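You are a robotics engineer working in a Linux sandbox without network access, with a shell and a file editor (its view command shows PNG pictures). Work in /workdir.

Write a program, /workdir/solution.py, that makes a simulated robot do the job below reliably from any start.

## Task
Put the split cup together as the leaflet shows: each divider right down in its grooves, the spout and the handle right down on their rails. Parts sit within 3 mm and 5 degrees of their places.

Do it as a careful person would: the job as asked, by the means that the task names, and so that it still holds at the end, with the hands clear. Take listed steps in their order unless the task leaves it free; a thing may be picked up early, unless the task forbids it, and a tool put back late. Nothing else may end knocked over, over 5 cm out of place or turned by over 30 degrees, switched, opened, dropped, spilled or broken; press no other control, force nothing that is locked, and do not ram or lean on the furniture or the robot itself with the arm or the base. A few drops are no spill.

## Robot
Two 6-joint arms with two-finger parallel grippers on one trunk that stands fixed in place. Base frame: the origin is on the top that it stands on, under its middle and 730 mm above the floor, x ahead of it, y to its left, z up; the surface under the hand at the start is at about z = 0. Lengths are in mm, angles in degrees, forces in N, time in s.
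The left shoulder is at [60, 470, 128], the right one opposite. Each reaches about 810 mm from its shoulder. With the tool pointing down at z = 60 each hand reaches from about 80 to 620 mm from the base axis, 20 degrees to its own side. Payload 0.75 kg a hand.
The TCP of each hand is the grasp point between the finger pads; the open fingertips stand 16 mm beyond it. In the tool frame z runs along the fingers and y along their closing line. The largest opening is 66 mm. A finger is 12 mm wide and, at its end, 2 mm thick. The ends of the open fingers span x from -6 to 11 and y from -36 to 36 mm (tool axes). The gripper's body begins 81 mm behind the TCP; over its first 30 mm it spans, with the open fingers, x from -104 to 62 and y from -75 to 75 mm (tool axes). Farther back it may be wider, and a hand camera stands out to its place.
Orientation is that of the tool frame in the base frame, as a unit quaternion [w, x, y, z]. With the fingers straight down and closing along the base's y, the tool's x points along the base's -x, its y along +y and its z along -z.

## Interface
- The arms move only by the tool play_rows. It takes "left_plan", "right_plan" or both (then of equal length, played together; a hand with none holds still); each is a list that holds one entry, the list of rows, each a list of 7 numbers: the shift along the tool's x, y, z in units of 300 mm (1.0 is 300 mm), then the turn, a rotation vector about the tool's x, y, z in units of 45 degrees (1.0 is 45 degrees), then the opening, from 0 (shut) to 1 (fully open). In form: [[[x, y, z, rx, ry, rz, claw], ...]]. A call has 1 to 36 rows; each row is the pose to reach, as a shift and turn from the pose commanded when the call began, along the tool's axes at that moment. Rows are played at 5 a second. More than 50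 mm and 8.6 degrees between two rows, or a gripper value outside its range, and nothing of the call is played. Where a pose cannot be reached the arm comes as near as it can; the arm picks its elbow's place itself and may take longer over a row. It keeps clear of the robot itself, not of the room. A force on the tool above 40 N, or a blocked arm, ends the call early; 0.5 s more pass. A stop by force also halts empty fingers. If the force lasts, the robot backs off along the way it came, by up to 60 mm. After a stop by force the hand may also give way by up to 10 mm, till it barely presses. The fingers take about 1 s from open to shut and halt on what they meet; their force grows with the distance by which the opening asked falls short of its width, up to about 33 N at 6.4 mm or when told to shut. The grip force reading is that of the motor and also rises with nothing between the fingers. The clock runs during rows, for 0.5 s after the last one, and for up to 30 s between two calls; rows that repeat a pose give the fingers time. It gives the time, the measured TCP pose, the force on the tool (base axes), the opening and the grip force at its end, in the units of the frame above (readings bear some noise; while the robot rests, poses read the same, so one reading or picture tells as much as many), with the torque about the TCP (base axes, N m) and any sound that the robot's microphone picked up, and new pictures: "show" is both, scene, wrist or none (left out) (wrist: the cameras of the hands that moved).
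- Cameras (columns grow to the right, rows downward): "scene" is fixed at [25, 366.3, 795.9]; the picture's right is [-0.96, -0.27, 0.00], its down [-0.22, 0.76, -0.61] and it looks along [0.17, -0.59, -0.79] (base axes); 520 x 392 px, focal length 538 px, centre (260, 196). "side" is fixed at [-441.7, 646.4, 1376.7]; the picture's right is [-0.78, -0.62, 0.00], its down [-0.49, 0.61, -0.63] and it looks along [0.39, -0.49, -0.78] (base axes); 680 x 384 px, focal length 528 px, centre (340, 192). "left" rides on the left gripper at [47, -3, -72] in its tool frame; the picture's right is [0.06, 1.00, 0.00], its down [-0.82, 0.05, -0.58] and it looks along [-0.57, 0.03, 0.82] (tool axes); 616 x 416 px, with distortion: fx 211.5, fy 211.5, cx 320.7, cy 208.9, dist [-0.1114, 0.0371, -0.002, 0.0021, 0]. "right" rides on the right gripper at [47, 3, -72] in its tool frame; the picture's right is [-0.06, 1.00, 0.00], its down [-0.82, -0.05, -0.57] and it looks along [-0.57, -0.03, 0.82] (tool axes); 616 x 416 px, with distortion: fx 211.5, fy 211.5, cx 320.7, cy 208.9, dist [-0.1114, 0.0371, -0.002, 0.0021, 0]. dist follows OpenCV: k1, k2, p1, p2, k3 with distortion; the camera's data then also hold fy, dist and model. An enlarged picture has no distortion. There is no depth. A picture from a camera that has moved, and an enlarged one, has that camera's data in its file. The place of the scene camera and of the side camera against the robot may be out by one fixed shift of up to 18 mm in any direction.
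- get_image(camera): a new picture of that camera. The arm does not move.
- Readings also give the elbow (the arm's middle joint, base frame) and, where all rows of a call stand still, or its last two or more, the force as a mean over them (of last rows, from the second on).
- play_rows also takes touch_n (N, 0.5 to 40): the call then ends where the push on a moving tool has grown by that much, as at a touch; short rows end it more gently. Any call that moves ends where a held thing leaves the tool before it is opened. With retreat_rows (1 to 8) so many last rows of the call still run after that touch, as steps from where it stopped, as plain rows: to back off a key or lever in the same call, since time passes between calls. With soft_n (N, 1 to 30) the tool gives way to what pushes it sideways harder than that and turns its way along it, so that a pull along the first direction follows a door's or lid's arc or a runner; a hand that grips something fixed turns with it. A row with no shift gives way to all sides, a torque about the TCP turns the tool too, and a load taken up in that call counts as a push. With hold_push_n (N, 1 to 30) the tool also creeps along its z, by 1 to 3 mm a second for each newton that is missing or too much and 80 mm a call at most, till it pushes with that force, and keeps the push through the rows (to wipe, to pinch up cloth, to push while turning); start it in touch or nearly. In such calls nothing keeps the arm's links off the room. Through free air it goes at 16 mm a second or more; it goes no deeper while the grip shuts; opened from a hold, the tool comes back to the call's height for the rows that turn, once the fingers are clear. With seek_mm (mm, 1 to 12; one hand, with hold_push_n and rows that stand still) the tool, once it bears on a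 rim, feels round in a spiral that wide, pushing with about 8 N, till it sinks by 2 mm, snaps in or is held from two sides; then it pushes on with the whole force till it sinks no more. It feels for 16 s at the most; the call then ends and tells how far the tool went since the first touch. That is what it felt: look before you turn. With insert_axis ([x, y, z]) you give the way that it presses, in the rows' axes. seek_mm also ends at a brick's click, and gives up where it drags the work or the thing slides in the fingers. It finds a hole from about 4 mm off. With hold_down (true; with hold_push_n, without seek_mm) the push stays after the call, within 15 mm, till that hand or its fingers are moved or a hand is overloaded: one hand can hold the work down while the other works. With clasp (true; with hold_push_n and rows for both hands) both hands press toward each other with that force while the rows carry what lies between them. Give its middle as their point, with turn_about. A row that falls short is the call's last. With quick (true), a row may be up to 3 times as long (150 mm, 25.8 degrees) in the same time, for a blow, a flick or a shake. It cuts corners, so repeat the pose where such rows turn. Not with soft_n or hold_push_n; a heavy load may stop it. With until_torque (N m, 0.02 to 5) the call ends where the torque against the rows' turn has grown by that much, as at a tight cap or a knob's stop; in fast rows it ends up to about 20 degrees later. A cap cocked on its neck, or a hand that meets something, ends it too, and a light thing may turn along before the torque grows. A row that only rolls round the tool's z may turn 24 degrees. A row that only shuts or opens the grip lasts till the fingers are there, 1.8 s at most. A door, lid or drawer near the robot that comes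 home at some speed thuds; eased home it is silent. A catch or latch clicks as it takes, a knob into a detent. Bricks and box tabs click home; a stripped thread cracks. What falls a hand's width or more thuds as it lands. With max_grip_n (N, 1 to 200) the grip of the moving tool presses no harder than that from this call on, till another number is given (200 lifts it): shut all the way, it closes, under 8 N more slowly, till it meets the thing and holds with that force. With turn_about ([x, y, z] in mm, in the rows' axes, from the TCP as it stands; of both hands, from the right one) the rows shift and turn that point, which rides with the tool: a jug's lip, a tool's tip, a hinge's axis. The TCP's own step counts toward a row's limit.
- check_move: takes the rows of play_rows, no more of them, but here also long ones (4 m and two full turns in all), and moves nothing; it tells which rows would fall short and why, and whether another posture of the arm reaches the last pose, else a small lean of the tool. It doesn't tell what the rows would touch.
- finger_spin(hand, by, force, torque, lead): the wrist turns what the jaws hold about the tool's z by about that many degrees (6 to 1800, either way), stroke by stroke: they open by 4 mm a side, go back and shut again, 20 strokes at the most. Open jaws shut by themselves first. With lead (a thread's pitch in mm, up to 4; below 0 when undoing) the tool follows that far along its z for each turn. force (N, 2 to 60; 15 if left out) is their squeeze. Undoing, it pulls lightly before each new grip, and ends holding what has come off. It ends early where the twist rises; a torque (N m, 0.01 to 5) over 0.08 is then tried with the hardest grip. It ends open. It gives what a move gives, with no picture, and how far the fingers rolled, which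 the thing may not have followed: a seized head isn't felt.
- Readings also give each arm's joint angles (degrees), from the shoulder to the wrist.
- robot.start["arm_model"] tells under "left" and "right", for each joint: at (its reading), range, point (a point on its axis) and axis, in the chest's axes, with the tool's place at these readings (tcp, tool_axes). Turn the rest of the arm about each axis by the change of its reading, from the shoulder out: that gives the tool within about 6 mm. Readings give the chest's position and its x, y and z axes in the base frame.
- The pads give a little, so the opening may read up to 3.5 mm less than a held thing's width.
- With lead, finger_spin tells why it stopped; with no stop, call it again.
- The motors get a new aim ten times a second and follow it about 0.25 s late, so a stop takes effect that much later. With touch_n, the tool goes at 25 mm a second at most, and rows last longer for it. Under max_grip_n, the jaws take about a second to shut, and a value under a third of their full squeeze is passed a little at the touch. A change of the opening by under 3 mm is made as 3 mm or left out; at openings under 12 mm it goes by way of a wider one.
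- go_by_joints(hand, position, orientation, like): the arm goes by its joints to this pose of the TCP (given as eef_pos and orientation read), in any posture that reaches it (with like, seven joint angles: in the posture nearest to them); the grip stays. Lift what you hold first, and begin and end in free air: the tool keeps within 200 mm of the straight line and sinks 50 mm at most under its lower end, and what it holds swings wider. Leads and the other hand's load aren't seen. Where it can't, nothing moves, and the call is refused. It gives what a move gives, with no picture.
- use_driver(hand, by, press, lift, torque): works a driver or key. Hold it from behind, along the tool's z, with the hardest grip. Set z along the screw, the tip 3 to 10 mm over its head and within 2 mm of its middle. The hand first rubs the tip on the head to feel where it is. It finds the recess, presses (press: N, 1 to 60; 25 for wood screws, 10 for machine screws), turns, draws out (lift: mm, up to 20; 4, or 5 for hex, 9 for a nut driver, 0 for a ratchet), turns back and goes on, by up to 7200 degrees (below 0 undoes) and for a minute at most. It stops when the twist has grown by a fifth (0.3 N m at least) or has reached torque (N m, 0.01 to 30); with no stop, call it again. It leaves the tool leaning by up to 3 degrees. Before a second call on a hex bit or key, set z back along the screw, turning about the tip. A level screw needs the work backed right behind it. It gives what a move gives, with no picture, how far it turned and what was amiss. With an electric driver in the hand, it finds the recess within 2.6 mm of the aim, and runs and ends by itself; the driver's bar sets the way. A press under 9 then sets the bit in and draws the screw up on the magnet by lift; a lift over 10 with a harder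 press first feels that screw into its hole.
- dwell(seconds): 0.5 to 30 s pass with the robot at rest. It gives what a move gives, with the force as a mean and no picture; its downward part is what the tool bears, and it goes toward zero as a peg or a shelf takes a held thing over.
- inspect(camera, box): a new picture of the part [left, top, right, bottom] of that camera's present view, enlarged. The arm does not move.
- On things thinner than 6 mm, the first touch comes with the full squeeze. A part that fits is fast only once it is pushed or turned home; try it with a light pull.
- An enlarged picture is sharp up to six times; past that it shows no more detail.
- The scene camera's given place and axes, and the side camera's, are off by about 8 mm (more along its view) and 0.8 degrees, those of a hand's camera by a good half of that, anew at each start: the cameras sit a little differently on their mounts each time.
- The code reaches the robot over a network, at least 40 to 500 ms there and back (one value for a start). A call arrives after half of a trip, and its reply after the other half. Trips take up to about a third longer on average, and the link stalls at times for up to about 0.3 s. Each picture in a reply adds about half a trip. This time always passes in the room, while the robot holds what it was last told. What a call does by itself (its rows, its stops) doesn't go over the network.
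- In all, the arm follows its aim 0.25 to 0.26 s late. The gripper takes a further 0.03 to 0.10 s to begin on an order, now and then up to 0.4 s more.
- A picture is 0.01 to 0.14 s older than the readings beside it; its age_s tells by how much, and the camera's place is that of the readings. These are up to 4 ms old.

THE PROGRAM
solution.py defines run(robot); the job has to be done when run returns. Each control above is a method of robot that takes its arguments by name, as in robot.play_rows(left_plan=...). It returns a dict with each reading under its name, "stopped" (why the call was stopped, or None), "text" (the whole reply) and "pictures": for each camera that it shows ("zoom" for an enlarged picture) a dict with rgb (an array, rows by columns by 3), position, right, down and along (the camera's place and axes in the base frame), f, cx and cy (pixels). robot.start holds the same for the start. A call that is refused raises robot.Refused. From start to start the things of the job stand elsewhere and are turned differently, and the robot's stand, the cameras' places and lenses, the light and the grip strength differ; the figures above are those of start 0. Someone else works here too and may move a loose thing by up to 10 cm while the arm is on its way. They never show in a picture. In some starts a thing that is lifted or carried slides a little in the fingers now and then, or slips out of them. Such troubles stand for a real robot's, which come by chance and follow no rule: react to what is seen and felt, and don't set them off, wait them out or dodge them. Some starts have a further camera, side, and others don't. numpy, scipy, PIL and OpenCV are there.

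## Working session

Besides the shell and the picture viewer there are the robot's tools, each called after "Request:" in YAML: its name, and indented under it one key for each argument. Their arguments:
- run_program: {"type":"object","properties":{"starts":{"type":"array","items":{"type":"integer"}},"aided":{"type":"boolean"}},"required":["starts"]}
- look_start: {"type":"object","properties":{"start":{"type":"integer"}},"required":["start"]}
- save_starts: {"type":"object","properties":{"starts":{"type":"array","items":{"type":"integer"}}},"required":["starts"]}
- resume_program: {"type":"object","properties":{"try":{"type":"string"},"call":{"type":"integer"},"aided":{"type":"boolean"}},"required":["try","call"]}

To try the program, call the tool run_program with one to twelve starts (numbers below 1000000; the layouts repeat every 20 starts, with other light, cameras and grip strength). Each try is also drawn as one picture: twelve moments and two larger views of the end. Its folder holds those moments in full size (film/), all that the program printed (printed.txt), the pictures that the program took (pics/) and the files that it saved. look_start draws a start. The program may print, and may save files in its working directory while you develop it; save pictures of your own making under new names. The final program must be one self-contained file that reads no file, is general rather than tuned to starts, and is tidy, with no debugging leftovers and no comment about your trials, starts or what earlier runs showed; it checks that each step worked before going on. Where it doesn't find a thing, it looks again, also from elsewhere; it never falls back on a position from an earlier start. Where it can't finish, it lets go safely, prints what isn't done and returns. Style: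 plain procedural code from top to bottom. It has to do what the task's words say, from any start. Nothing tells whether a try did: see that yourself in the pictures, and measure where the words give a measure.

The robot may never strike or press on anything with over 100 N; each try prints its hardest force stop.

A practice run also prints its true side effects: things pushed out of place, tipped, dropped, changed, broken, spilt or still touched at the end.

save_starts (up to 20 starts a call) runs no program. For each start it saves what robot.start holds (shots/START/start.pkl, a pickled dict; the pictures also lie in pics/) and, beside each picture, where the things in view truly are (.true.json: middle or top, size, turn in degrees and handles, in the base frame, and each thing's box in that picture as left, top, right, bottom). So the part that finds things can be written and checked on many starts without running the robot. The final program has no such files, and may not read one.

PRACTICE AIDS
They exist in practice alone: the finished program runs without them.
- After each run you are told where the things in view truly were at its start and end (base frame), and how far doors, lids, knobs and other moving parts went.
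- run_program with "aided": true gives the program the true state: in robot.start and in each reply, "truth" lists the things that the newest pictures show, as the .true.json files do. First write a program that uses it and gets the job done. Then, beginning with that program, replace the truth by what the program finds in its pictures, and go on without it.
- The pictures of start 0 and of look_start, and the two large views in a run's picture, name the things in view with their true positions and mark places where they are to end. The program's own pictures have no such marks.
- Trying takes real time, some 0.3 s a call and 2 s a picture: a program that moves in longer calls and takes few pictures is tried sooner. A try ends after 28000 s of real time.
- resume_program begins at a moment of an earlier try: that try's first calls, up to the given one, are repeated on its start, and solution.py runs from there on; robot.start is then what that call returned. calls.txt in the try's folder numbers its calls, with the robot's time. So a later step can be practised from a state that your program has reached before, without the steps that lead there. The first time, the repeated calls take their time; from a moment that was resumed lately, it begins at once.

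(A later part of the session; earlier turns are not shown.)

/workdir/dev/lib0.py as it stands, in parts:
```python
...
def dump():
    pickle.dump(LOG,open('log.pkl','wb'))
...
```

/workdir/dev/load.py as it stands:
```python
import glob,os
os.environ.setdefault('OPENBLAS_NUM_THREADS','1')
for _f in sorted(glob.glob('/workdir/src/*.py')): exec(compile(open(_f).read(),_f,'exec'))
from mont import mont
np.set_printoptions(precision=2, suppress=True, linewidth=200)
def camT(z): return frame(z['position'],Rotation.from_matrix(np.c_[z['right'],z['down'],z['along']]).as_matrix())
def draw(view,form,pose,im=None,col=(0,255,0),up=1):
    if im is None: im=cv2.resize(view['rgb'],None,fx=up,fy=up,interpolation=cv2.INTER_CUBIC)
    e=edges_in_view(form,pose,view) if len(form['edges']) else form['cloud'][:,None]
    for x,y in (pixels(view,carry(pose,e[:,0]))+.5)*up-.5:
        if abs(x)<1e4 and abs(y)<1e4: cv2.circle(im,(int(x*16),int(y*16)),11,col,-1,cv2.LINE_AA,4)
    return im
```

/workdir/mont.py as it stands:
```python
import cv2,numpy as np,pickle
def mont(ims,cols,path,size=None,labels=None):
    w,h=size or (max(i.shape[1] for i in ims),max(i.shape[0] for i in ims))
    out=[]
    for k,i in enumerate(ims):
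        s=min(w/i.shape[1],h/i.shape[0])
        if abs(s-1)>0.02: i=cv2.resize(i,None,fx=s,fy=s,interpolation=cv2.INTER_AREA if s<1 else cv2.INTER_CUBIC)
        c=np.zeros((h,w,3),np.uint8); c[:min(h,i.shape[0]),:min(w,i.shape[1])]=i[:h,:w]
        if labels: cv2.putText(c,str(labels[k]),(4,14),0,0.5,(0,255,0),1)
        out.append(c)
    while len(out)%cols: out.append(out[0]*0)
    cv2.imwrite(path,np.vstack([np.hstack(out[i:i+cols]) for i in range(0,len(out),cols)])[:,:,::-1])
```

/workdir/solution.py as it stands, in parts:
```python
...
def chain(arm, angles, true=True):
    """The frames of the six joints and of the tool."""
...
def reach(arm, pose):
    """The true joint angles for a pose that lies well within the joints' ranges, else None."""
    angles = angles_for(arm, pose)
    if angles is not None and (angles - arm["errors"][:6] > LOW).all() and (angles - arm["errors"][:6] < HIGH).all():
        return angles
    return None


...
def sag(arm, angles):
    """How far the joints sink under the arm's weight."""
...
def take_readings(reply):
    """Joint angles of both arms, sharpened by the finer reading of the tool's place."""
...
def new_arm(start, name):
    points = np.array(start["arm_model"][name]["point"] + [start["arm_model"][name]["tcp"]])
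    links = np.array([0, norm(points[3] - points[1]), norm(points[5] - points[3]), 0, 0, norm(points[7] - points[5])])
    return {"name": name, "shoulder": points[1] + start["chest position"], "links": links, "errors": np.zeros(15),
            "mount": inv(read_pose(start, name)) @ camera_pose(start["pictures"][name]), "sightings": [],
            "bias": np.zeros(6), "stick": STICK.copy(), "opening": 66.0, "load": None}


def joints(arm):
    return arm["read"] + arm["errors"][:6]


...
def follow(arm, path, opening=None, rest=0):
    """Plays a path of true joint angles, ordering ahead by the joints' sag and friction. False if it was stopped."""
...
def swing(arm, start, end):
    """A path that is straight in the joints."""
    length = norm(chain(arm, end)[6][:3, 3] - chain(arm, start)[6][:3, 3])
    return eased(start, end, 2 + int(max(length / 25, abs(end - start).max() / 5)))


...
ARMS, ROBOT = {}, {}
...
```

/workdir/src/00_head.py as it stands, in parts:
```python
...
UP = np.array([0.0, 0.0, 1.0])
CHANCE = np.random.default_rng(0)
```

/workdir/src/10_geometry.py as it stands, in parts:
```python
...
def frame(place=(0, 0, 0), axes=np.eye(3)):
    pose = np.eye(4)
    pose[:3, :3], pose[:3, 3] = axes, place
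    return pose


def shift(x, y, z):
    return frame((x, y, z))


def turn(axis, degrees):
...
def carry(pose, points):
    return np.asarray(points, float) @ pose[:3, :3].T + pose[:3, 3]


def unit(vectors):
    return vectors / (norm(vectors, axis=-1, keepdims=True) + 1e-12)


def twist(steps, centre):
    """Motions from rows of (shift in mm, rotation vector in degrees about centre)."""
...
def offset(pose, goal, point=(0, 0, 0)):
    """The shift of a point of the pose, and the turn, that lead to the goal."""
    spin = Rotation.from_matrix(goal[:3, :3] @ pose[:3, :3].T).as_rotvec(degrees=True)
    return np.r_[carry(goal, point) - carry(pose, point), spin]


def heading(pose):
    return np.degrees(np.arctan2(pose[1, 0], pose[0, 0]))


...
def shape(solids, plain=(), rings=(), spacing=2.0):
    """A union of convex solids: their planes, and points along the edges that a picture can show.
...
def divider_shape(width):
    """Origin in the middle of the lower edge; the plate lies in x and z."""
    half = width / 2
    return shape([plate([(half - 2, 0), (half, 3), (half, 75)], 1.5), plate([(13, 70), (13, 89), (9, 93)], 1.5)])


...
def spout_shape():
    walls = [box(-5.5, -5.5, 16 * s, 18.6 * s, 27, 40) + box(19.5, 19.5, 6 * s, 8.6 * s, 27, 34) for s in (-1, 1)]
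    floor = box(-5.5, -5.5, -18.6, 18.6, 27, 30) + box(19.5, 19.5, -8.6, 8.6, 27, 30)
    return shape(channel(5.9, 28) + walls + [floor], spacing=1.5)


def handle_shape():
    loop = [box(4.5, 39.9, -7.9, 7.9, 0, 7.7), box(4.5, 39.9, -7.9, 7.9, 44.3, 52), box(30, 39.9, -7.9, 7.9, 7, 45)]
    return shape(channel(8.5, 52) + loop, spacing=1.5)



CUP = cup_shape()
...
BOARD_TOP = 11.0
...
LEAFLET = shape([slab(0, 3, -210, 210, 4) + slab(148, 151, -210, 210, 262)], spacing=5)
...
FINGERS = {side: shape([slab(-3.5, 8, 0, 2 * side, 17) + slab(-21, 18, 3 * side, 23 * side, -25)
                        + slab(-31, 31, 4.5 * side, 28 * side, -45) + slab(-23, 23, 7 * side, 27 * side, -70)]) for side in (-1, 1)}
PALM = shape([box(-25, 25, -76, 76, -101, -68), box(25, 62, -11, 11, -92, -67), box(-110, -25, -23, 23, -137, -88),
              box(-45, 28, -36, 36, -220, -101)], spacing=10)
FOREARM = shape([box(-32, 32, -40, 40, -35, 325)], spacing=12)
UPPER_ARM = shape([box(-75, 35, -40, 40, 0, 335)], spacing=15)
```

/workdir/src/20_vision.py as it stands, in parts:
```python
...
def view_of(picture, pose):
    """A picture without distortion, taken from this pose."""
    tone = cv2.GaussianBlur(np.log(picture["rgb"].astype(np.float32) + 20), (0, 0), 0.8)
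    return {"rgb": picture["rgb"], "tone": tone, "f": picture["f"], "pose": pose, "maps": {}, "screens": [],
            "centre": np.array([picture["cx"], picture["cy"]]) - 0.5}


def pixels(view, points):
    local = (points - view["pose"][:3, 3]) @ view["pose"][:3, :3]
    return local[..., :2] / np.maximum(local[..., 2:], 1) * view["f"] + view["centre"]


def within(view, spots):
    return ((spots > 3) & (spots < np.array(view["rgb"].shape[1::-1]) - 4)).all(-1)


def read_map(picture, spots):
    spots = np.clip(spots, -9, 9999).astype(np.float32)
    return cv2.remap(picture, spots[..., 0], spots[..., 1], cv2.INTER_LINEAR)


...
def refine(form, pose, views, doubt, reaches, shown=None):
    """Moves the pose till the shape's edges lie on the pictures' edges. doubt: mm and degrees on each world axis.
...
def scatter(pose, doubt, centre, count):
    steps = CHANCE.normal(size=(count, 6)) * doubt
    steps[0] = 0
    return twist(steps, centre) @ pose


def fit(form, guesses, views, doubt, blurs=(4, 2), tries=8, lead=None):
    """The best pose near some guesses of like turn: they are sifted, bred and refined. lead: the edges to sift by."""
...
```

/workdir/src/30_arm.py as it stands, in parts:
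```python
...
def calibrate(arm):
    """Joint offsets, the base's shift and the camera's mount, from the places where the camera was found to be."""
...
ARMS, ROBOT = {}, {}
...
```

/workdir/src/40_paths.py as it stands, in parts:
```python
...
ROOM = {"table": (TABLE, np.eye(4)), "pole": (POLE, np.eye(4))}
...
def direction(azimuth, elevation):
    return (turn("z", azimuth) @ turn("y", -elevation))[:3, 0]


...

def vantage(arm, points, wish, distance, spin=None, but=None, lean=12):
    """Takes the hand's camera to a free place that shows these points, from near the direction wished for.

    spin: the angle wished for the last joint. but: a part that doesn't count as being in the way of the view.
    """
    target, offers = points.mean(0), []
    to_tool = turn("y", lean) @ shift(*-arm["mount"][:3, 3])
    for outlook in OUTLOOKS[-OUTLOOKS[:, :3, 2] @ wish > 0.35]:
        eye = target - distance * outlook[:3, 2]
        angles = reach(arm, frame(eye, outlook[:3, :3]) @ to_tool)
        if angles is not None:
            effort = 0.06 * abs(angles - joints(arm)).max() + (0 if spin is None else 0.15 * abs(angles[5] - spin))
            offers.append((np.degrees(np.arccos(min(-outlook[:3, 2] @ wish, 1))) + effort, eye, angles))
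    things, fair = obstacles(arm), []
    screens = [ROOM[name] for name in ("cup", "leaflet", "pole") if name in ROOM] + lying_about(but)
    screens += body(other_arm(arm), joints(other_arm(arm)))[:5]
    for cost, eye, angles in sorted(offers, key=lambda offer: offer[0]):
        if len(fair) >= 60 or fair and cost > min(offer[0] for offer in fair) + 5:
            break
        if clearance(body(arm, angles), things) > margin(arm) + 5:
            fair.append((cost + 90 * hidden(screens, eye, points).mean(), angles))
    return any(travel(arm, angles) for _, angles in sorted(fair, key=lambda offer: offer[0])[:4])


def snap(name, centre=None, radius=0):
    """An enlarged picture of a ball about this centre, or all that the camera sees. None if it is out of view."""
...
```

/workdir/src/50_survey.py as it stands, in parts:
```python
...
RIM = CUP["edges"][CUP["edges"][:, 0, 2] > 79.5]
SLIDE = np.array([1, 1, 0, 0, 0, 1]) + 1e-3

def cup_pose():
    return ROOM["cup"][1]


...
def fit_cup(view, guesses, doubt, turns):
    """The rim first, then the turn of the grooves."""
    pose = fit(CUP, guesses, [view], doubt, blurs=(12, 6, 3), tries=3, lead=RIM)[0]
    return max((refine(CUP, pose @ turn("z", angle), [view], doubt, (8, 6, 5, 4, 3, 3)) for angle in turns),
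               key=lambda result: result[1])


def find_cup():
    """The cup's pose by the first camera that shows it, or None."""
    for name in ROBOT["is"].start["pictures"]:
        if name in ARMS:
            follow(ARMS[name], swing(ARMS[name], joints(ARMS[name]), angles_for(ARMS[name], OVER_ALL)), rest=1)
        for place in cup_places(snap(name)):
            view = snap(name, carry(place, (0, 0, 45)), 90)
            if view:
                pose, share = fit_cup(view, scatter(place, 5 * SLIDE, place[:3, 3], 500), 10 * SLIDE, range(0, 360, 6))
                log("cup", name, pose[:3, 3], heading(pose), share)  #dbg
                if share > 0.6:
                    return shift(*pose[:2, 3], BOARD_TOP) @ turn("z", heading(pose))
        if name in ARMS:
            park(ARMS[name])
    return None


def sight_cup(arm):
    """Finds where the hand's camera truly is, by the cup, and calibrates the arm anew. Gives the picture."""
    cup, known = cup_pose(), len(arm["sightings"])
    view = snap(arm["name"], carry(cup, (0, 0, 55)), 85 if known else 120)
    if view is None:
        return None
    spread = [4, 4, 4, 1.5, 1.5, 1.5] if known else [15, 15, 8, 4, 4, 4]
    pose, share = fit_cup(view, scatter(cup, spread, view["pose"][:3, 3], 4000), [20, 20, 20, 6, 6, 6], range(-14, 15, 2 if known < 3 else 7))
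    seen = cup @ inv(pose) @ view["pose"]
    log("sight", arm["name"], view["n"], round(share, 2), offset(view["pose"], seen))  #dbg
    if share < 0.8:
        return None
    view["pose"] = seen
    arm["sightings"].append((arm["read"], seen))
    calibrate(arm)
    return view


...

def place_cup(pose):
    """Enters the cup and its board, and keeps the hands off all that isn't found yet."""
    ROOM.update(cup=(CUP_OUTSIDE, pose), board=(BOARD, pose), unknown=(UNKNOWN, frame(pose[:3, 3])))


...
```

View /workdir/v/a.png

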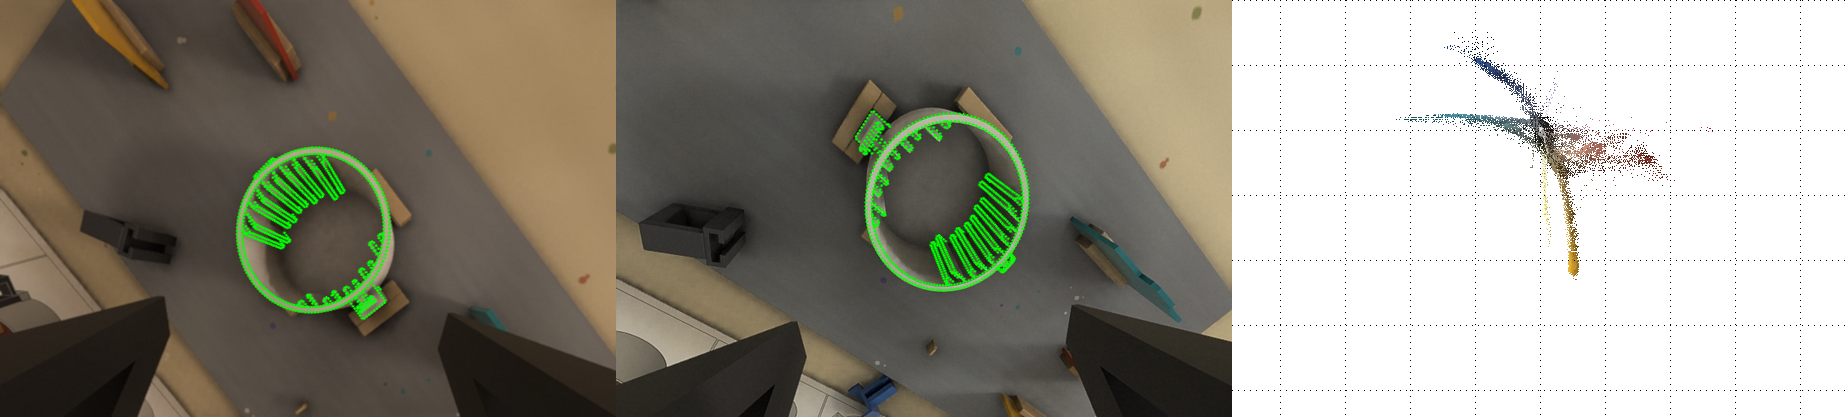

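```bash
cd /workdir && python - <<'E'
s=open('src/40_paths.py').read()
s=s.replace("def vantage(arm, points, wish, distance, spin=None, but=None, lean=12):","def vantage(arm, points, wish, distance, back=None, but=None, lean=12):")
s=s.replace("spin: the angle wished for the last joint.","back: the way wished for the picture's top.")
s=s.replace("(0 if spin is None else 0.15 * abs(angles[5] - spin))","(0 if back is None else 25 * norm(outlook[:3, 0] - back))")
open('src/40_paths.py','w').write(s)
s=open('src/50_survey.py').read()
a=s.index("def sight_cup"); b=s.index("def place_cup")
s=s[:a]+'''def whiteness(view, cup):
    """The colour of the cup's rim in this picture."""
    ring = unit(RIM[:, 0] * [1, 1, 0]) * 42.5 + 80 * UP
    return np.median(read_map(view["rgb"], pixels(view, carry(cup, ring))[None])[0], 0)


def sight_cup(arm):
    """Finds where the hand's camera truly is, by the cup, and calibrates the arm anew. Gives the picture, or None."""
    cup, known, doubt = cup_pose(), len(arm["sightings"]), [20, 20, 20, 6, 6, 6]
    pose = cup
    if not known:
        view = snap(arm["name"], carry(cup, (0, 0, 55)), 125)
        guesses = scatter(cup, [15, 15, 8, 4, 4, 4], view["pose"][:3, 3], 5000)
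        rim = carry(fit(CUP, guesses, [view], doubt, blurs=(10, 5, 3), tries=3, lead=RIM)[0], 80 * UP)
        pose = frame(rim - 80 * UP, cup[:3, :3])
    view = snap(arm["name"], carry(pose, (0, 0, 55)), 80)
    if view is None:
        return None
    guesses = scatter(pose, [4, 4, 4, 1.5, 1.5, 1.5] if known else [4, 4, 4, 4, 4, 1], carry(pose, 80 * UP), 3000)
    pose, share = fit_cup(view, guesses if not known else scatter(pose, [4, 4, 4, 1.5, 1.5, 1.5], view["pose"][:3, 3], 3000),
                          doubt, range(-18, 19, 2) if known < 3 else range(-6, 7, 3))
    seen = cup @ inv(pose) @ view["pose"]
    log("sight", arm["name"], view["n"], round(share, 2), offset(view["pose"], seen))  #dbg
    if share < 0.76:
        return None
    WHITE[arm["name"]] = whiteness(view, pose)
    view["pose"] = seen
    arm["sightings"].append((arm["read"], seen))
    calibrate(arm)
    return view


def calibrate_on_cup(arm):
    """Looks at the cup from several sides and with several turns of the wrist. Gives the pictures that served."""
    side, views = np.sign(arm["shoulder"][1]), []
    rim = carry(cup_pose(), RIM[::24, 0] + UP)
    for azimuth, elevation, back in ((110, 55, 180), (90, 45, 90), (55, 55, 0), (90, 80, -45), (145, 55, 225), (100, 70, 130),
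                                     (70, 65, 180), (130, 70, 45), (100, 55, -90)):
        if len(views) < 6 and vantage(arm, rim, direction(side * azimuth, elevation), 200 if views else 230,
                                      direction(side * back, 0)):
            views += filter(None, [sight_cup(arm)])
    log("errors", arm["errors"])  #dbg
    return views


'''+s[b:]
s=s.replace('''    guesses = scatter(pose, [4, 4, 4, 1.5, 1.5, 1.5] if known else [4, 4, 4, 4, 4, 1], carry(pose, 80 * UP), 3000)
    pose, share = fit_cup(view, guesses if not known else scatter(pose, [4, 4, 4, 1.5, 1.5, 1.5], view["pose"][:3, 3], 3000),
                          doubt, range(-18, 19, 2) if known < 3 else range(-6, 7, 3))
''','''    guesses = scatter(pose, [6, 6, 6, 3, 3, 1], carry(pose, 80 * UP), 3000)
    pose, share = fit_cup(view, guesses, doubt, range(-18, 19, 2) if known < 3 else range(-6, 7, 3))
''')
s=s.replace("SLIDE = np","WHITE = {}\nSLIDE = np")
s=s.replace('''                if share > 0.6:
''','''                if share > 0.6:
                    WHITE[name] = whiteness(view, pose)
''')
open('src/50_survey.py','w').write(s)
E
cat > src/55_finding.py <<'E'


# ---------------------------------------------------------------- finding the leaflet and the parts

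def look_over_all(slant=0):
    """Wide pictures of the whole board by both hands."""
    for arm in ARMS.values():
        side = np.sign(arm["shoulder"][1])
        vantage(arm, carry(cup_pose(), [[50, 60 * side, 115]]), direction(side * (110 + slant), 70 - abs(slant) / 3), 260, direction(180, 0))
    return [snap(name) for name in ARMS]


def outline(view, pieces):
    """Where these placed shapes lie in the picture."""
    mask = np.zeros(view["rgb"].shape[:2], np.uint8)
    for form, pose in pieces:
        for lump in form["lumps"]:
            points = carry(pose, lump)
            if (points - view["pose"][:3, 3]).dot(view["pose"][:3, 2]).max() > 0:
                cv2.fillConvexPoly(mask, cv2.convexHull((8 * pixels(view, points).clip(-9999, 9999)).astype(np.int32)), 1, shift=3)
    return mask


def robot_in(view):
    if "robot" not in view["maps"]:
        size = 3 + 2 * int(view["f"] / 70)
        view["maps"]["robot"] = cv2.dilate(outline(view, view["robot"]), np.ones((size, size))) > 0
    return view["maps"]["robot"]


def coloured(view, colour):
    """Where the picture has the colour of a part."""
    if colour not in view["maps"]:
        tone = np.log((cv2.GaussianBlur(view["rgb"].astype(np.float32), (0, 0), 1) + 6) / WHITE[view["camera"]])
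        red, blue = tone[..., 0] - tone[..., 1], tone[..., 2] - tone[..., 1]
        if colour == "black":
            mask = (tone.max(2) < -1.15) & (np.hypot(red, blue) < 0.25) & ~robot_in(view)
        else:
            mask = {"teal": (red < -0.27) & (abs(blue) < -0.45 * red), "blue": (blue > 0.24) & (blue > -0.55 * red) & (red < -0.05),
                    "red": (red > 0.42) & (blue > -0.8 * red), "yellow": (blue < -0.6) & (red > 0.1) & (red < -0.5 * blue)}[colour]
        view["maps"][colour] = mask.astype(np.float32)
    return view["maps"][colour]


def find_leaflet(views):
    """The leaflet's pose, by the step from its white margin to what lies round it; None if it isn't seen."""
    slope = unit(np.array([148.0, 0, 258]))
    inner, outer = (np.array([[0, y, 4] + inset * slope for y in range(-200, 201, 20)]
                             + [[0, side * (210 - inset), 4] + up * slope for side in (-1, 1) for up in range(20, 290, 25)])
                    for inset in (5, -7))

    def scores(poses):
        total = 0
        for view in views:
            spots = [pixels(view, ring @ poses[:, :3, :3].transpose(0, 2, 1) + poses[:, None, :3, 3]) for ring in (inner, outer)]
            blue = np.where(robot_in(view), np.nan, view["tone"][..., 2]).astype(np.float32)
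            step = np.clip(read_map(blue, spots[0]) - read_map(blue, spots[1]), -0.1, 0.15)
            total = total + np.nansum(step * within(view, spots[0]) * within(view, spots[1]), 1)
        return total

    grid = np.array([(x, y, 0, 0, 0, angle) for x in range(140, 330, 6) for y in range(-220, 221, 10) for angle in range(-21, 22, 2)])
    poses = shift(*cup_pose()[:2, 3], 0) @ twist(grid, (0, 0, 0))
    for spread in (3, 2, 1):
        best = poses[np.argsort(-scores(poses))[:30]]
        poses = np.concatenate([scatter(pose, spread * SLIDE * [1, 2, 1, 1, 1, 0.4], pose[:3, 3], 60) for pose in best])
    pose, share = refine(LEAFLET, best[0], views, 3 * SLIDE, (3, 3, 2, 2))
    log("leaflet", best[0][:3, 3], pose[:3, 3], heading(pose), scores(best[:1]), share)  #dbg
    return pose if scores(best[:1])[0] > 2 else None


def spots_of(part, views, count=3):
    """The likeliest places of a thing of the part's colour: where all pictures that show the place have that colour."""
    tall = part["form"]["high"][2]
    grid = np.stack(np.meshgrid(np.arange(-220, 300, 5), np.arange(-400, 400, 5), (8, 20, 35, 0.6 * tall + BOARD_TOP, 105)), -1)
    points = grid.reshape(len(grid), -1, 3) + cup_pose()[:3, 3] * [1, 1, 0]
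    votes = []
    for view in views:
        mask = coloured(view, part["colour"])
        known = [ROOM[name] for name in ("leaflet", "pole") if name in ROOM]
        if part["colour"] == "black" or any(other["seated"] and other["colour"] == part["colour"] for other in PARTS):
            known += [ROOM["cup"]] + [(other["form"], other["pose"]) for other in PARTS if other["seated"]]
        mask = mask * (1 - 0.8 * cv2.dilate(outline(view, known), np.ones((3, 3))))
        blur = 0.3 * part["form"]["radius"] * view["f"] / norm(view["pose"][:3, 3] - cup_pose()[:3, 3])
        spots = pixels(view, points)
        shown = within(view, spots) & (read_map(robot_in(view).astype(np.float32), spots) < 0.5)
        votes.append(np.where(shown, read_map(cv2.GaussianBlur(mask.astype(np.float32), (0, 0), blur), spots), np.nan).ravel())
    seen = np.isfinite(votes).sum(0)
    scores = np.exp(np.nansum(np.log(np.add(votes, 0.005)), 0) / np.maximum(seen, 1)) * np.array([0, 0.3, 1, 1, 1])[seen]
    points = points.reshape(-1, 3)
    if "leaflet" in ROOM:
        local = carry(inv(ROOM["leaflet"][1]), points)
        scores[(local[:, 0] - 0.574 * local[:, 2] > -8) & (abs(local[:, 1]) < 215)] = 0
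    best = []
    while len(best) < count and scores.max() > 0.03:
        best.append(points[scores.argmax()])
        log("spot", part["name"], best[-1], round(scores.max(), 2))  #dbg
        scores[norm((points - best[-1])[:, :2], axis=1) < 55] = 0
    return best


def resting_poses(form):
    """The shape on each face that it can lie on, with its middle over the origin."""
    corners = np.concatenate(form["lumps"])
    hull, faces = ConvexHull(corners), []
    for plane in hull.equations:
        face = corners[abs(corners @ plane[:3] + plane[3]) < 0.05]
        if np.linalg.svd(face - face.mean(0), compute_uv=False)[1] > 2 and all(plane[:3] @ other[:3] < 0.999 for other in faces):
            faces.append(plane)
    poses = [frame(axes=Rotation.align_vectors([-UP], [plane[:3]])[0].as_matrix()) for plane in faces]
    return [shift(*-carry(pose, form["middle"])[:2], -carry(pose, corners)[:, 2].min()) @ pose for pose in poses]


def blob_near(view, part, spot):
    """The patch of the part's colour at about this place, and a small copy of the view that shows it."""
    mask = cv2.morphologyEx(coloured(view, part["colour"]), cv2.MORPH_OPEN, np.ones((3, 3))).astype(np.uint8)
    count, labels, sizes, centres = cv2.connectedComponentsWithStats(mask)
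    per_mm = view["f"] / norm(view["pose"][:3, 3] - spot)
    worth = sizes[1:, 4] / per_mm ** 2 * np.exp(-(norm(centres[1:] - pixels(view, spot), axis=1) / per_mm / part["form"]["radius"] / 1.3) ** 2)
    if count < 2 or worth.max() < 30:
        return None
    scale = 1.5 / per_mm
    small = cv2.resize((labels == 1 + worth.argmax()).astype(np.float32), None, fx=scale, fy=scale, interpolation=cv2.INTER_AREA)
    blind = cv2.resize(robot_in(view).astype(np.float32), small.shape[::-1])
    return {"rgb": small, "seen": 1 - blind, "f": view["f"] * scale, "centre": (view["centre"] + 0.5) * scale - 0.5,
            "pose": view["pose"], "middle": centroid(small)}


def centroid(mask):
    moments = cv2.moments(mask)
    return np.array([moments["m10"], moments["m01"]]) / max(moments["m00"], 1e-6)


def meeting_point(blobs, spots, near):
    """The point that best lies on the rays through these pixels."""
    stiffness, pull = np.diag([1e-4, 1e-4, 1e-2]), near * [1e-4, 1e-4, 1e-2]
    for blob, spot in zip(blobs, spots):
        ray = unit(blob["pose"][:3, :3] @ np.r_[(spot - blob["centre"]) / blob["f"], 1])
        across = np.eye(3) - np.outer(ray, ray)
        stiffness, pull = stiffness + across, pull + across @ blob["pose"][:3, 3]
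    return np.linalg.solve(stiffness, pull)


def overlap(form, pose, blobs):
    drawn = [outline(blob, [(form, pose)]) * blob["seen"] for blob in blobs]
    return np.mean([np.minimum(mask, blob["rgb"]).sum() / np.maximum(mask, blob["rgb"]).sum() for mask, blob in zip(drawn, blobs)])


def pose_from_blobs(part, views, spot):
    """Tries the part's outline in many attitudes on the patches of its colour, then fits its edges. Gives (pose, worth)."""
    form = part["form"]
    blobs = list(filter(None, (blob_near(view, part, spot) for view in views)))
    if not blobs:
        return None, 0
    centre = meeting_point(blobs, [blob["middle"] for blob in blobs], spot)

    def placed(pose):
        pose = shift(*centre - carry(pose, form["middle"])) @ pose
        drawn = [centroid(outline(blob, [(form, pose)])) for blob in blobs]
        pose = shift(*centre - meeting_point(blobs, drawn, centre)) @ pose
        return overlap(form, pose, blobs), pose

    resting = [turn("z", angle) @ pose for pose in resting_poses(form) for angle in range(0, 360, 6)]
    tumbled = [frame(axes=axes) for axes in Rotation.random(1500, random_state=CHANCE).as_matrix()]
    best = None, 0
    for attitudes in (resting, tumbled):
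        tried, starts = sorted(map(placed, attitudes), key=lambda result: -result[0]), []
        for _, pose in tried:
            if len(starts) < 12 and all(norm(offset(pose, other @ twin)[3:]) > 10 for other in starts for twin in part["twins"]):
                starts.append(pose)
        for pose in starts:
            pose, share = fit(form, scatter(pose, [3, 3, 4, 3, 3, 3], centre, 200), views, [8, 8, 8, 8, 8, 8], blurs=(8, 4), tries=1)
            worth = (2 * share + overlap(form, pose, blobs)) / 3
            best = max(best, (pose, worth), key=lambda result: result[1])
        log("  blobs", len(blobs), "iou", round(tried[0][0], 2), "worth", round(best[1], 2), "iou", round(overlap(form, best[0], blobs), 2))  #dbg
        if best[1] > 0.78:
            break
    return best
E
cat > src/15_kit.py <<'E'


# ---------------------------------------------------------------- the parts, in the leaflet's order

def grip(centre, closing, width, cost=0):
    """A place to take a part: the middle between the fingers and their closing line, in the part's frame."""
    closing = np.array(closing, float)
    return {"frame": frame(centre, np.c_[np.cross(closing, -UP), closing, -UP]), "width": width, "cost": cost}


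def new_part(name, form, colour, seat, entry, twins, grips):
    """seat: its place on the cup. entry: how far above that it meets its groove or rail. twins: its symmetries."""
    return {"name": name, "form": form, "colour": colour, "seat": seat, "entry": entry, "twins": [np.eye(4)] + twins,
            "grips": grips, "pose": None, "spot": None, "seated": False}


def new_divider(size, colour, width, groove):
    return new_part(size + " divider", divider_shape(width), colour, shift(groove, 0, 3) @ turn("z", 90), 77, [turn("z", 180)],
                    [grip((0, 0, 87), (0, 1, 0), 3), grip((0, 0, 84), (1, 0, 0), 26, 30)])


PARTS = [new_divider("wide", "teal", 81, 0),
         new_divider("medium", "yellow", 75.7, 13), new_divider("medium", "yellow", 75.7, -13),
         new_divider("narrow", "red", 59.8, 26), new_divider("narrow", "red", 59.8, -26),
         new_part("spout", spout_shape(), "blue", shift(0, 50.5, 50) @ turn("z", 90), 24, [],
                  [grip((0, 0, 19), (0, 1, 0), 17.8), grip((-2, 0, 34), (0, 1, 0), 37), grip((0, 0, 14), (1, 0, 0), 11, 10)]),
         new_part("handle", handle_shape(), "black", shift(0, -50.5, 18) @ turn("z", -90), 48, [shift(0, 0, 52) @ turn("x", 180)],
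                  [grip((1, 0, 44), (0, 1, 0), 23), grip((22, 0, 48), (0, 1, 0), 15.8), grip((35, 0, 34), (1, 0, 0), 9.9, 10)])]
E
cat > t.py <<'E'
exec(open('dev/load.py').read())
log=print
M,P,A,R,T=pickle.load(open('runs/008_start10/log.pkl','rb'))
cup=R['cup']; place_cup(cup); ARMS.update(A)
def V(i):
    p=P[i]; v=view_of(p['pic'],p['pose']); v['camera']=p['cam']; F=[FINGERS[-1],FINGERS[1],PALM,FOREARM,UPPER_ARM]
    v['robot']=list(zip([f for n in A for f in F[:2 if n==p['cam'] else 5]],p['robot'])); v['screens']=list(v['robot']); return v
WHITE['left']=whiteness(V(16),cup); WHITE['right']=whiteness(V(17),cup)
t0=time.time(); w=[V(18),V(19)]; L=find_leaflet(w); ROOM['leaflet']=(LEAFLET,L); print(time.time()-t0)
ims=[draw(v,LEAFLET,L) for v in w]
for k in(0,1,3,5,6): spots_of(PARTS[k],w)
print(time.time()-t0)
ims.append(np.uint8(w[1]['rgb']*(1-.7*robot_in(w[1]))[...,None]+100*coloured(w[1],'black')[...,None]*[1,0,0]))
for i,k in((20,1),(22,0),(26,6),(28,5)):
    t0=time.time(); vs=[V(i),V(i+1)]; pose,worth=pose_from_blobs(PARTS[k],vs,np.array(P[i]['tag']['centre'])+[5.6,-6.1,0])
    print(PARTS[k]['name'],worth,carry(pose,PARTS[k]['form']['middle']),P[i]['tag']['centre'],heading(pose),pose[2,:3],time.time()-t0,len(resting_poses(PARTS[k]['form'])))
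    for v in vs: im=draw(v,PARTS[k]['form'],pose); m=coloured(v,PARTS[k]['colour']); im[cv2.Canny(np.uint8(m*255),1,2)>0]=(255,0,255); ims.append(im)
mont(ims,4,'v/a.png',size=(500,338))
E
python t.py
```

```text
leaflet [ 518.95 -165.2    -0.  ] [ 518.   -169.22   -0.  ] 1.0572957881796083 [6.6] 0.8323353293413174
0.46177053451538086
spot wide divider [275.61  28.89  66.8 ] 0.19
spot wide divider [270.61  83.89   8.  ] 0.09
spot wide divider [270.61 -26.11  35.  ] 0.05
spot medium divider [ 355.61 -331.11   20.  ] 0.26
spot medium divider [425.61 108.89  66.8 ] 0.2
spot medium divider [ 345.61 -276.11   66.8 ] 0.13
spot narrow divider [ 270.61 -241.11   66.8 ] 0.24
spot narrow divider [ 270.61 -296.11    8.  ] 0.03
spot spout [495.61 -31.11   8.  ] 0.54
spot spout [440.61  -6.11 105.  ] 0.16
spot spout [ 450.61 -106.11  105.  ] 0.1
spot handle [ 435.61 -211.11   20.  ] 0.75
spot handle [135.61 248.89 105.  ] 0.3
spot handle [185.61 223.89 105.  ] 0.28
0.6266310214996338
  blobs 1 iou 0.72 worth 0.88 iou 0.73
medium divider 0.881850098257576 [424.58 102.97  57.37] [416.0, 110.0, 58.0] 89.38122823255239 [0.   0.01 1.  ] 0.6841251850128174 10
  blobs 2 iou 0.46 worth 0.79 iou 0.52
wide divider 0.7946745979801381 [277.02  29.7   56.87] [270.0, 35.0, 58.0] 89.30540028652742 [0. 0. 1.] 1.2114639282226562 10
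  blobs 2 iou 0.66 worth 0.74 iou 0.66
  blobs 2 iou 0.71 worth 0.74 iou 0.66
handle 0.7375015918490956 [ 437.81 -211.52   36.12] [433.0, -204.0, 37.0] -61.75679346046997 [ 0. -0. -1.] 3.626288890838623 8
  blobs 2 iou 0.87 worth 0.83 iou 0.86
spout 0.8305270298562869 [496.06 -29.2    9.58] [489.0, -21.0, 11.0] 66.59837101259372 [-0.36  0.92  0.17] 1.618628978729248 11
```

View /workdir/v/a.png

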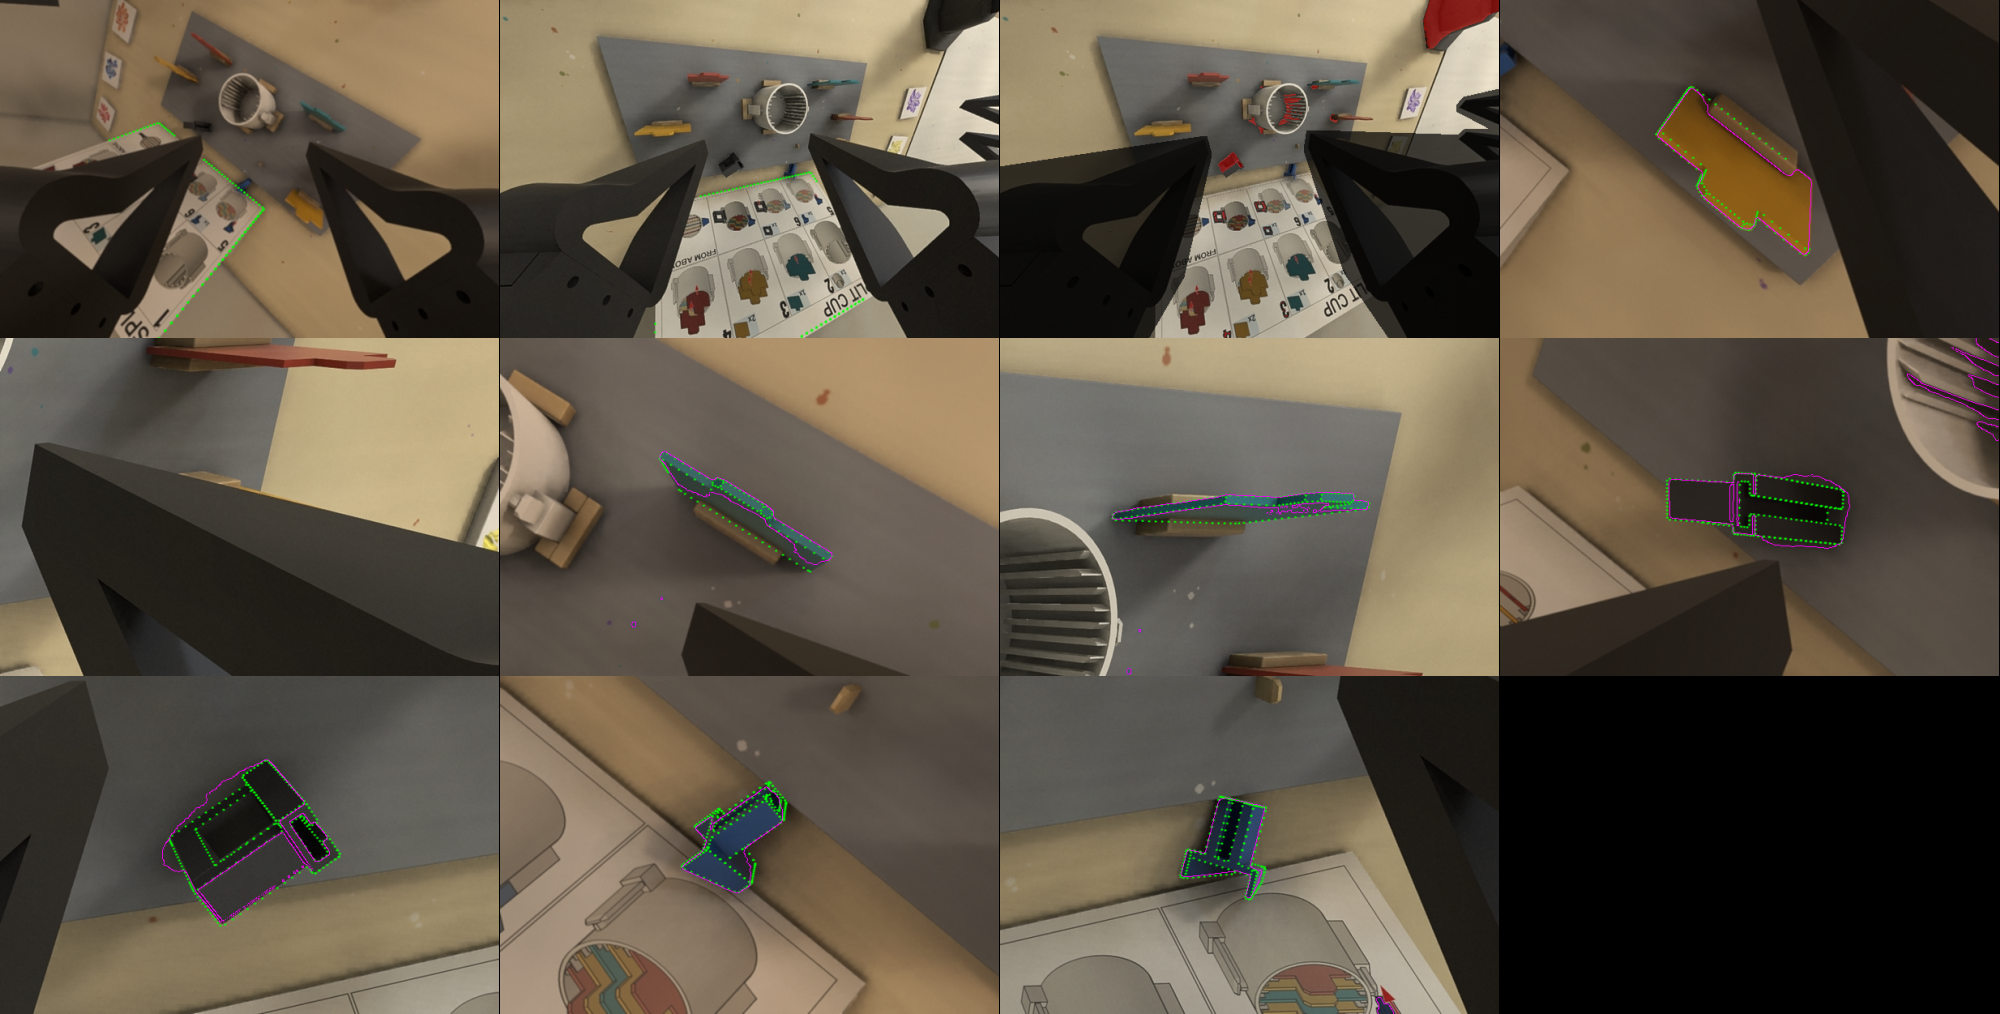

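```bash
cd /workdir
cat > dev/e5.py <<'E'
def order(a,orders):
    back=inv(chain(a,a['order'],False)[6])
    rows=[[*(offset(np.eye(4),back@chain(a,o,False)[6])/[300,300,300,45,45,45]).tolist(),1.0] for o in orders]
    r=ROBOT['is'].play_rows(**{a['name']+'_plan':[rows]}); take_readings(r); a['order']=orders[-1]
    return r
def run(robot):
    ROBOT['is']=robot; rng=np.random.default_rng(1); D={}
    for n in('left','right'): ARMS[n]=new_arm(robot.start,n)
    take_readings(robot.start)
    for a in ARMS.values(): a['order']=a['read']-sag(a,a['read'])
    DOWN=turn('y',180)
    a=ARMS['right']; follow(a,swing(a,joints(a),reach(a,shift(250,-400,300)@DOWN)),rest=2)
    a=ARMS['left']; follow(a,swing(a,joints(a),reach(a,shift(220,0,200)@turn('x',-20)@turn('z',-90)@DOWN)),rest=2)
    def rec(tag): D.setdefault(tag,[]).append((a['order'].copy(),a['read'].copy(),sag(a,a['read']),a['force']))
    for ex in(1.5,5):
      for j,st,n in((2,.1,10),(4,.05,10),(3,.05,10)):
        rec(f'ramp{j}_{ex}')
        for d in [1]*n+[-1]*(2*n-4)+[1]*6:
            o=a['order']+np.eye(6)[j]*st*d
            order(a,[o+np.eye(6)[5]*ex,o]); rec(f'ramp{j}_{ex}')
    pickle.dump((D,ARMS),open('log.pkl','wb'))
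E
cat src/*.py dev/e5.py > solution.py
```

```text
(no output)
```

Request:
run_program:
  starts: [14]
  aided: true

```text
start 14: the program ran to its end; ended at 211 s after 194 calls; force stops 0; side effects: none; picture: runs/009_start14/film.png
truly, at the start (base frame, mm): narrow divider middle [170.0, -185.0, 58.0], turned -90.0 degrees; medium divider middle [316.0, 160.0, 58.0], turned -90.0 degrees; wide divider middle [170.0, 85.0, 58.0], turned -90.0 degrees; medium divider middle [246.0, -260.0, 58.0], turned -90.0 degrees; narrow divider middle [245.0, 160.0, 58.0], turned -90.0 degrees; cup handle middle [351.0, -77.0, 37.0], turned -118.0 degrees; pouring spout middle [354.0, 25.0, 31.0], turned -15.0 degrees; split cup middle [220.0, -50.0, 51.0], turned -90.0 degrees; cup parts board middle [240.0, -50.0, 18.0], turned -90.0 degrees; split cup leaflet middle [518.0, -24.0, 133.0], turned -89.0 degrees
truly, at the end (base frame, mm): narrow divider middle [170.0, -185.0, 58.0], turned -90.0 degrees; medium divider middle [316.0, 160.0, 58.0], turned -90.0 degrees; wide divider middle [170.0, 85.0, 58.0], turned -90.0 degrees; medium divider middle [246.0, -260.0, 58.0], turned -90.0 degrees; narrow divider middle [245.0, 160.0, 58.0], turned -90.0 degrees; cup handle middle [351.0, -77.0, 37.0], turned -118.0 degrees; pouring spout middle [354.0, 25.0, 31.0], turned -15.0 degrees; split cup middle [220.0, -50.0, 51.0], turned -90.0 degrees; cup parts board middle [240.0, -50.0, 18.0], turned -90.0 degrees; split cup leaflet middle [518.0, -24.0, 133.0], turned -89.0 degrees; orange poured coaster middle [225.0, -590.0, 4.0], turned -93.0 degrees; blue poured coaster middle [385.0, -600.0, 4.0], turned -84.0 degrees
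```

```bash
cd /workdir && cat > t.py <<'E'
exec(open('dev/load.py').read())
D,A=pickle.load(open('runs/009_start14/log.pkl','rb'))
ims=[]
for t,d in D.items():
    j=int(t[4]); o=np.array([x[0] for x in d]); r=np.array([x[1] for x in d]); o-=o[0]; r-=r[0]
    im=np.full((300,500,3),255,np.uint8); sc=110/abs(o).max()
    P=lambda y:np.c_[np.linspace(10,490,len(y)),150-y*sc].astype(np.int32)
    cols=[(255,0,0),(0,160,0),(0,0,255),(200,160,0),(200,0,200),(0,180,180)]
    for k in range(6): cv2.polylines(im,[P(r[:,k])],False,cols[k],2 if k==j else 1,cv2.LINE_AA)
    cv2.polylines(im,[P(o[:,j])],False,(0,0,0),1); cv2.putText(im,f'{t} max {abs(o).max():.2f}',(10,290),0,.6,(0,0,0)); ims.append(im)
mont(ims,3,'v/a.png')
E
python t.py
```

```text
(no output)
```

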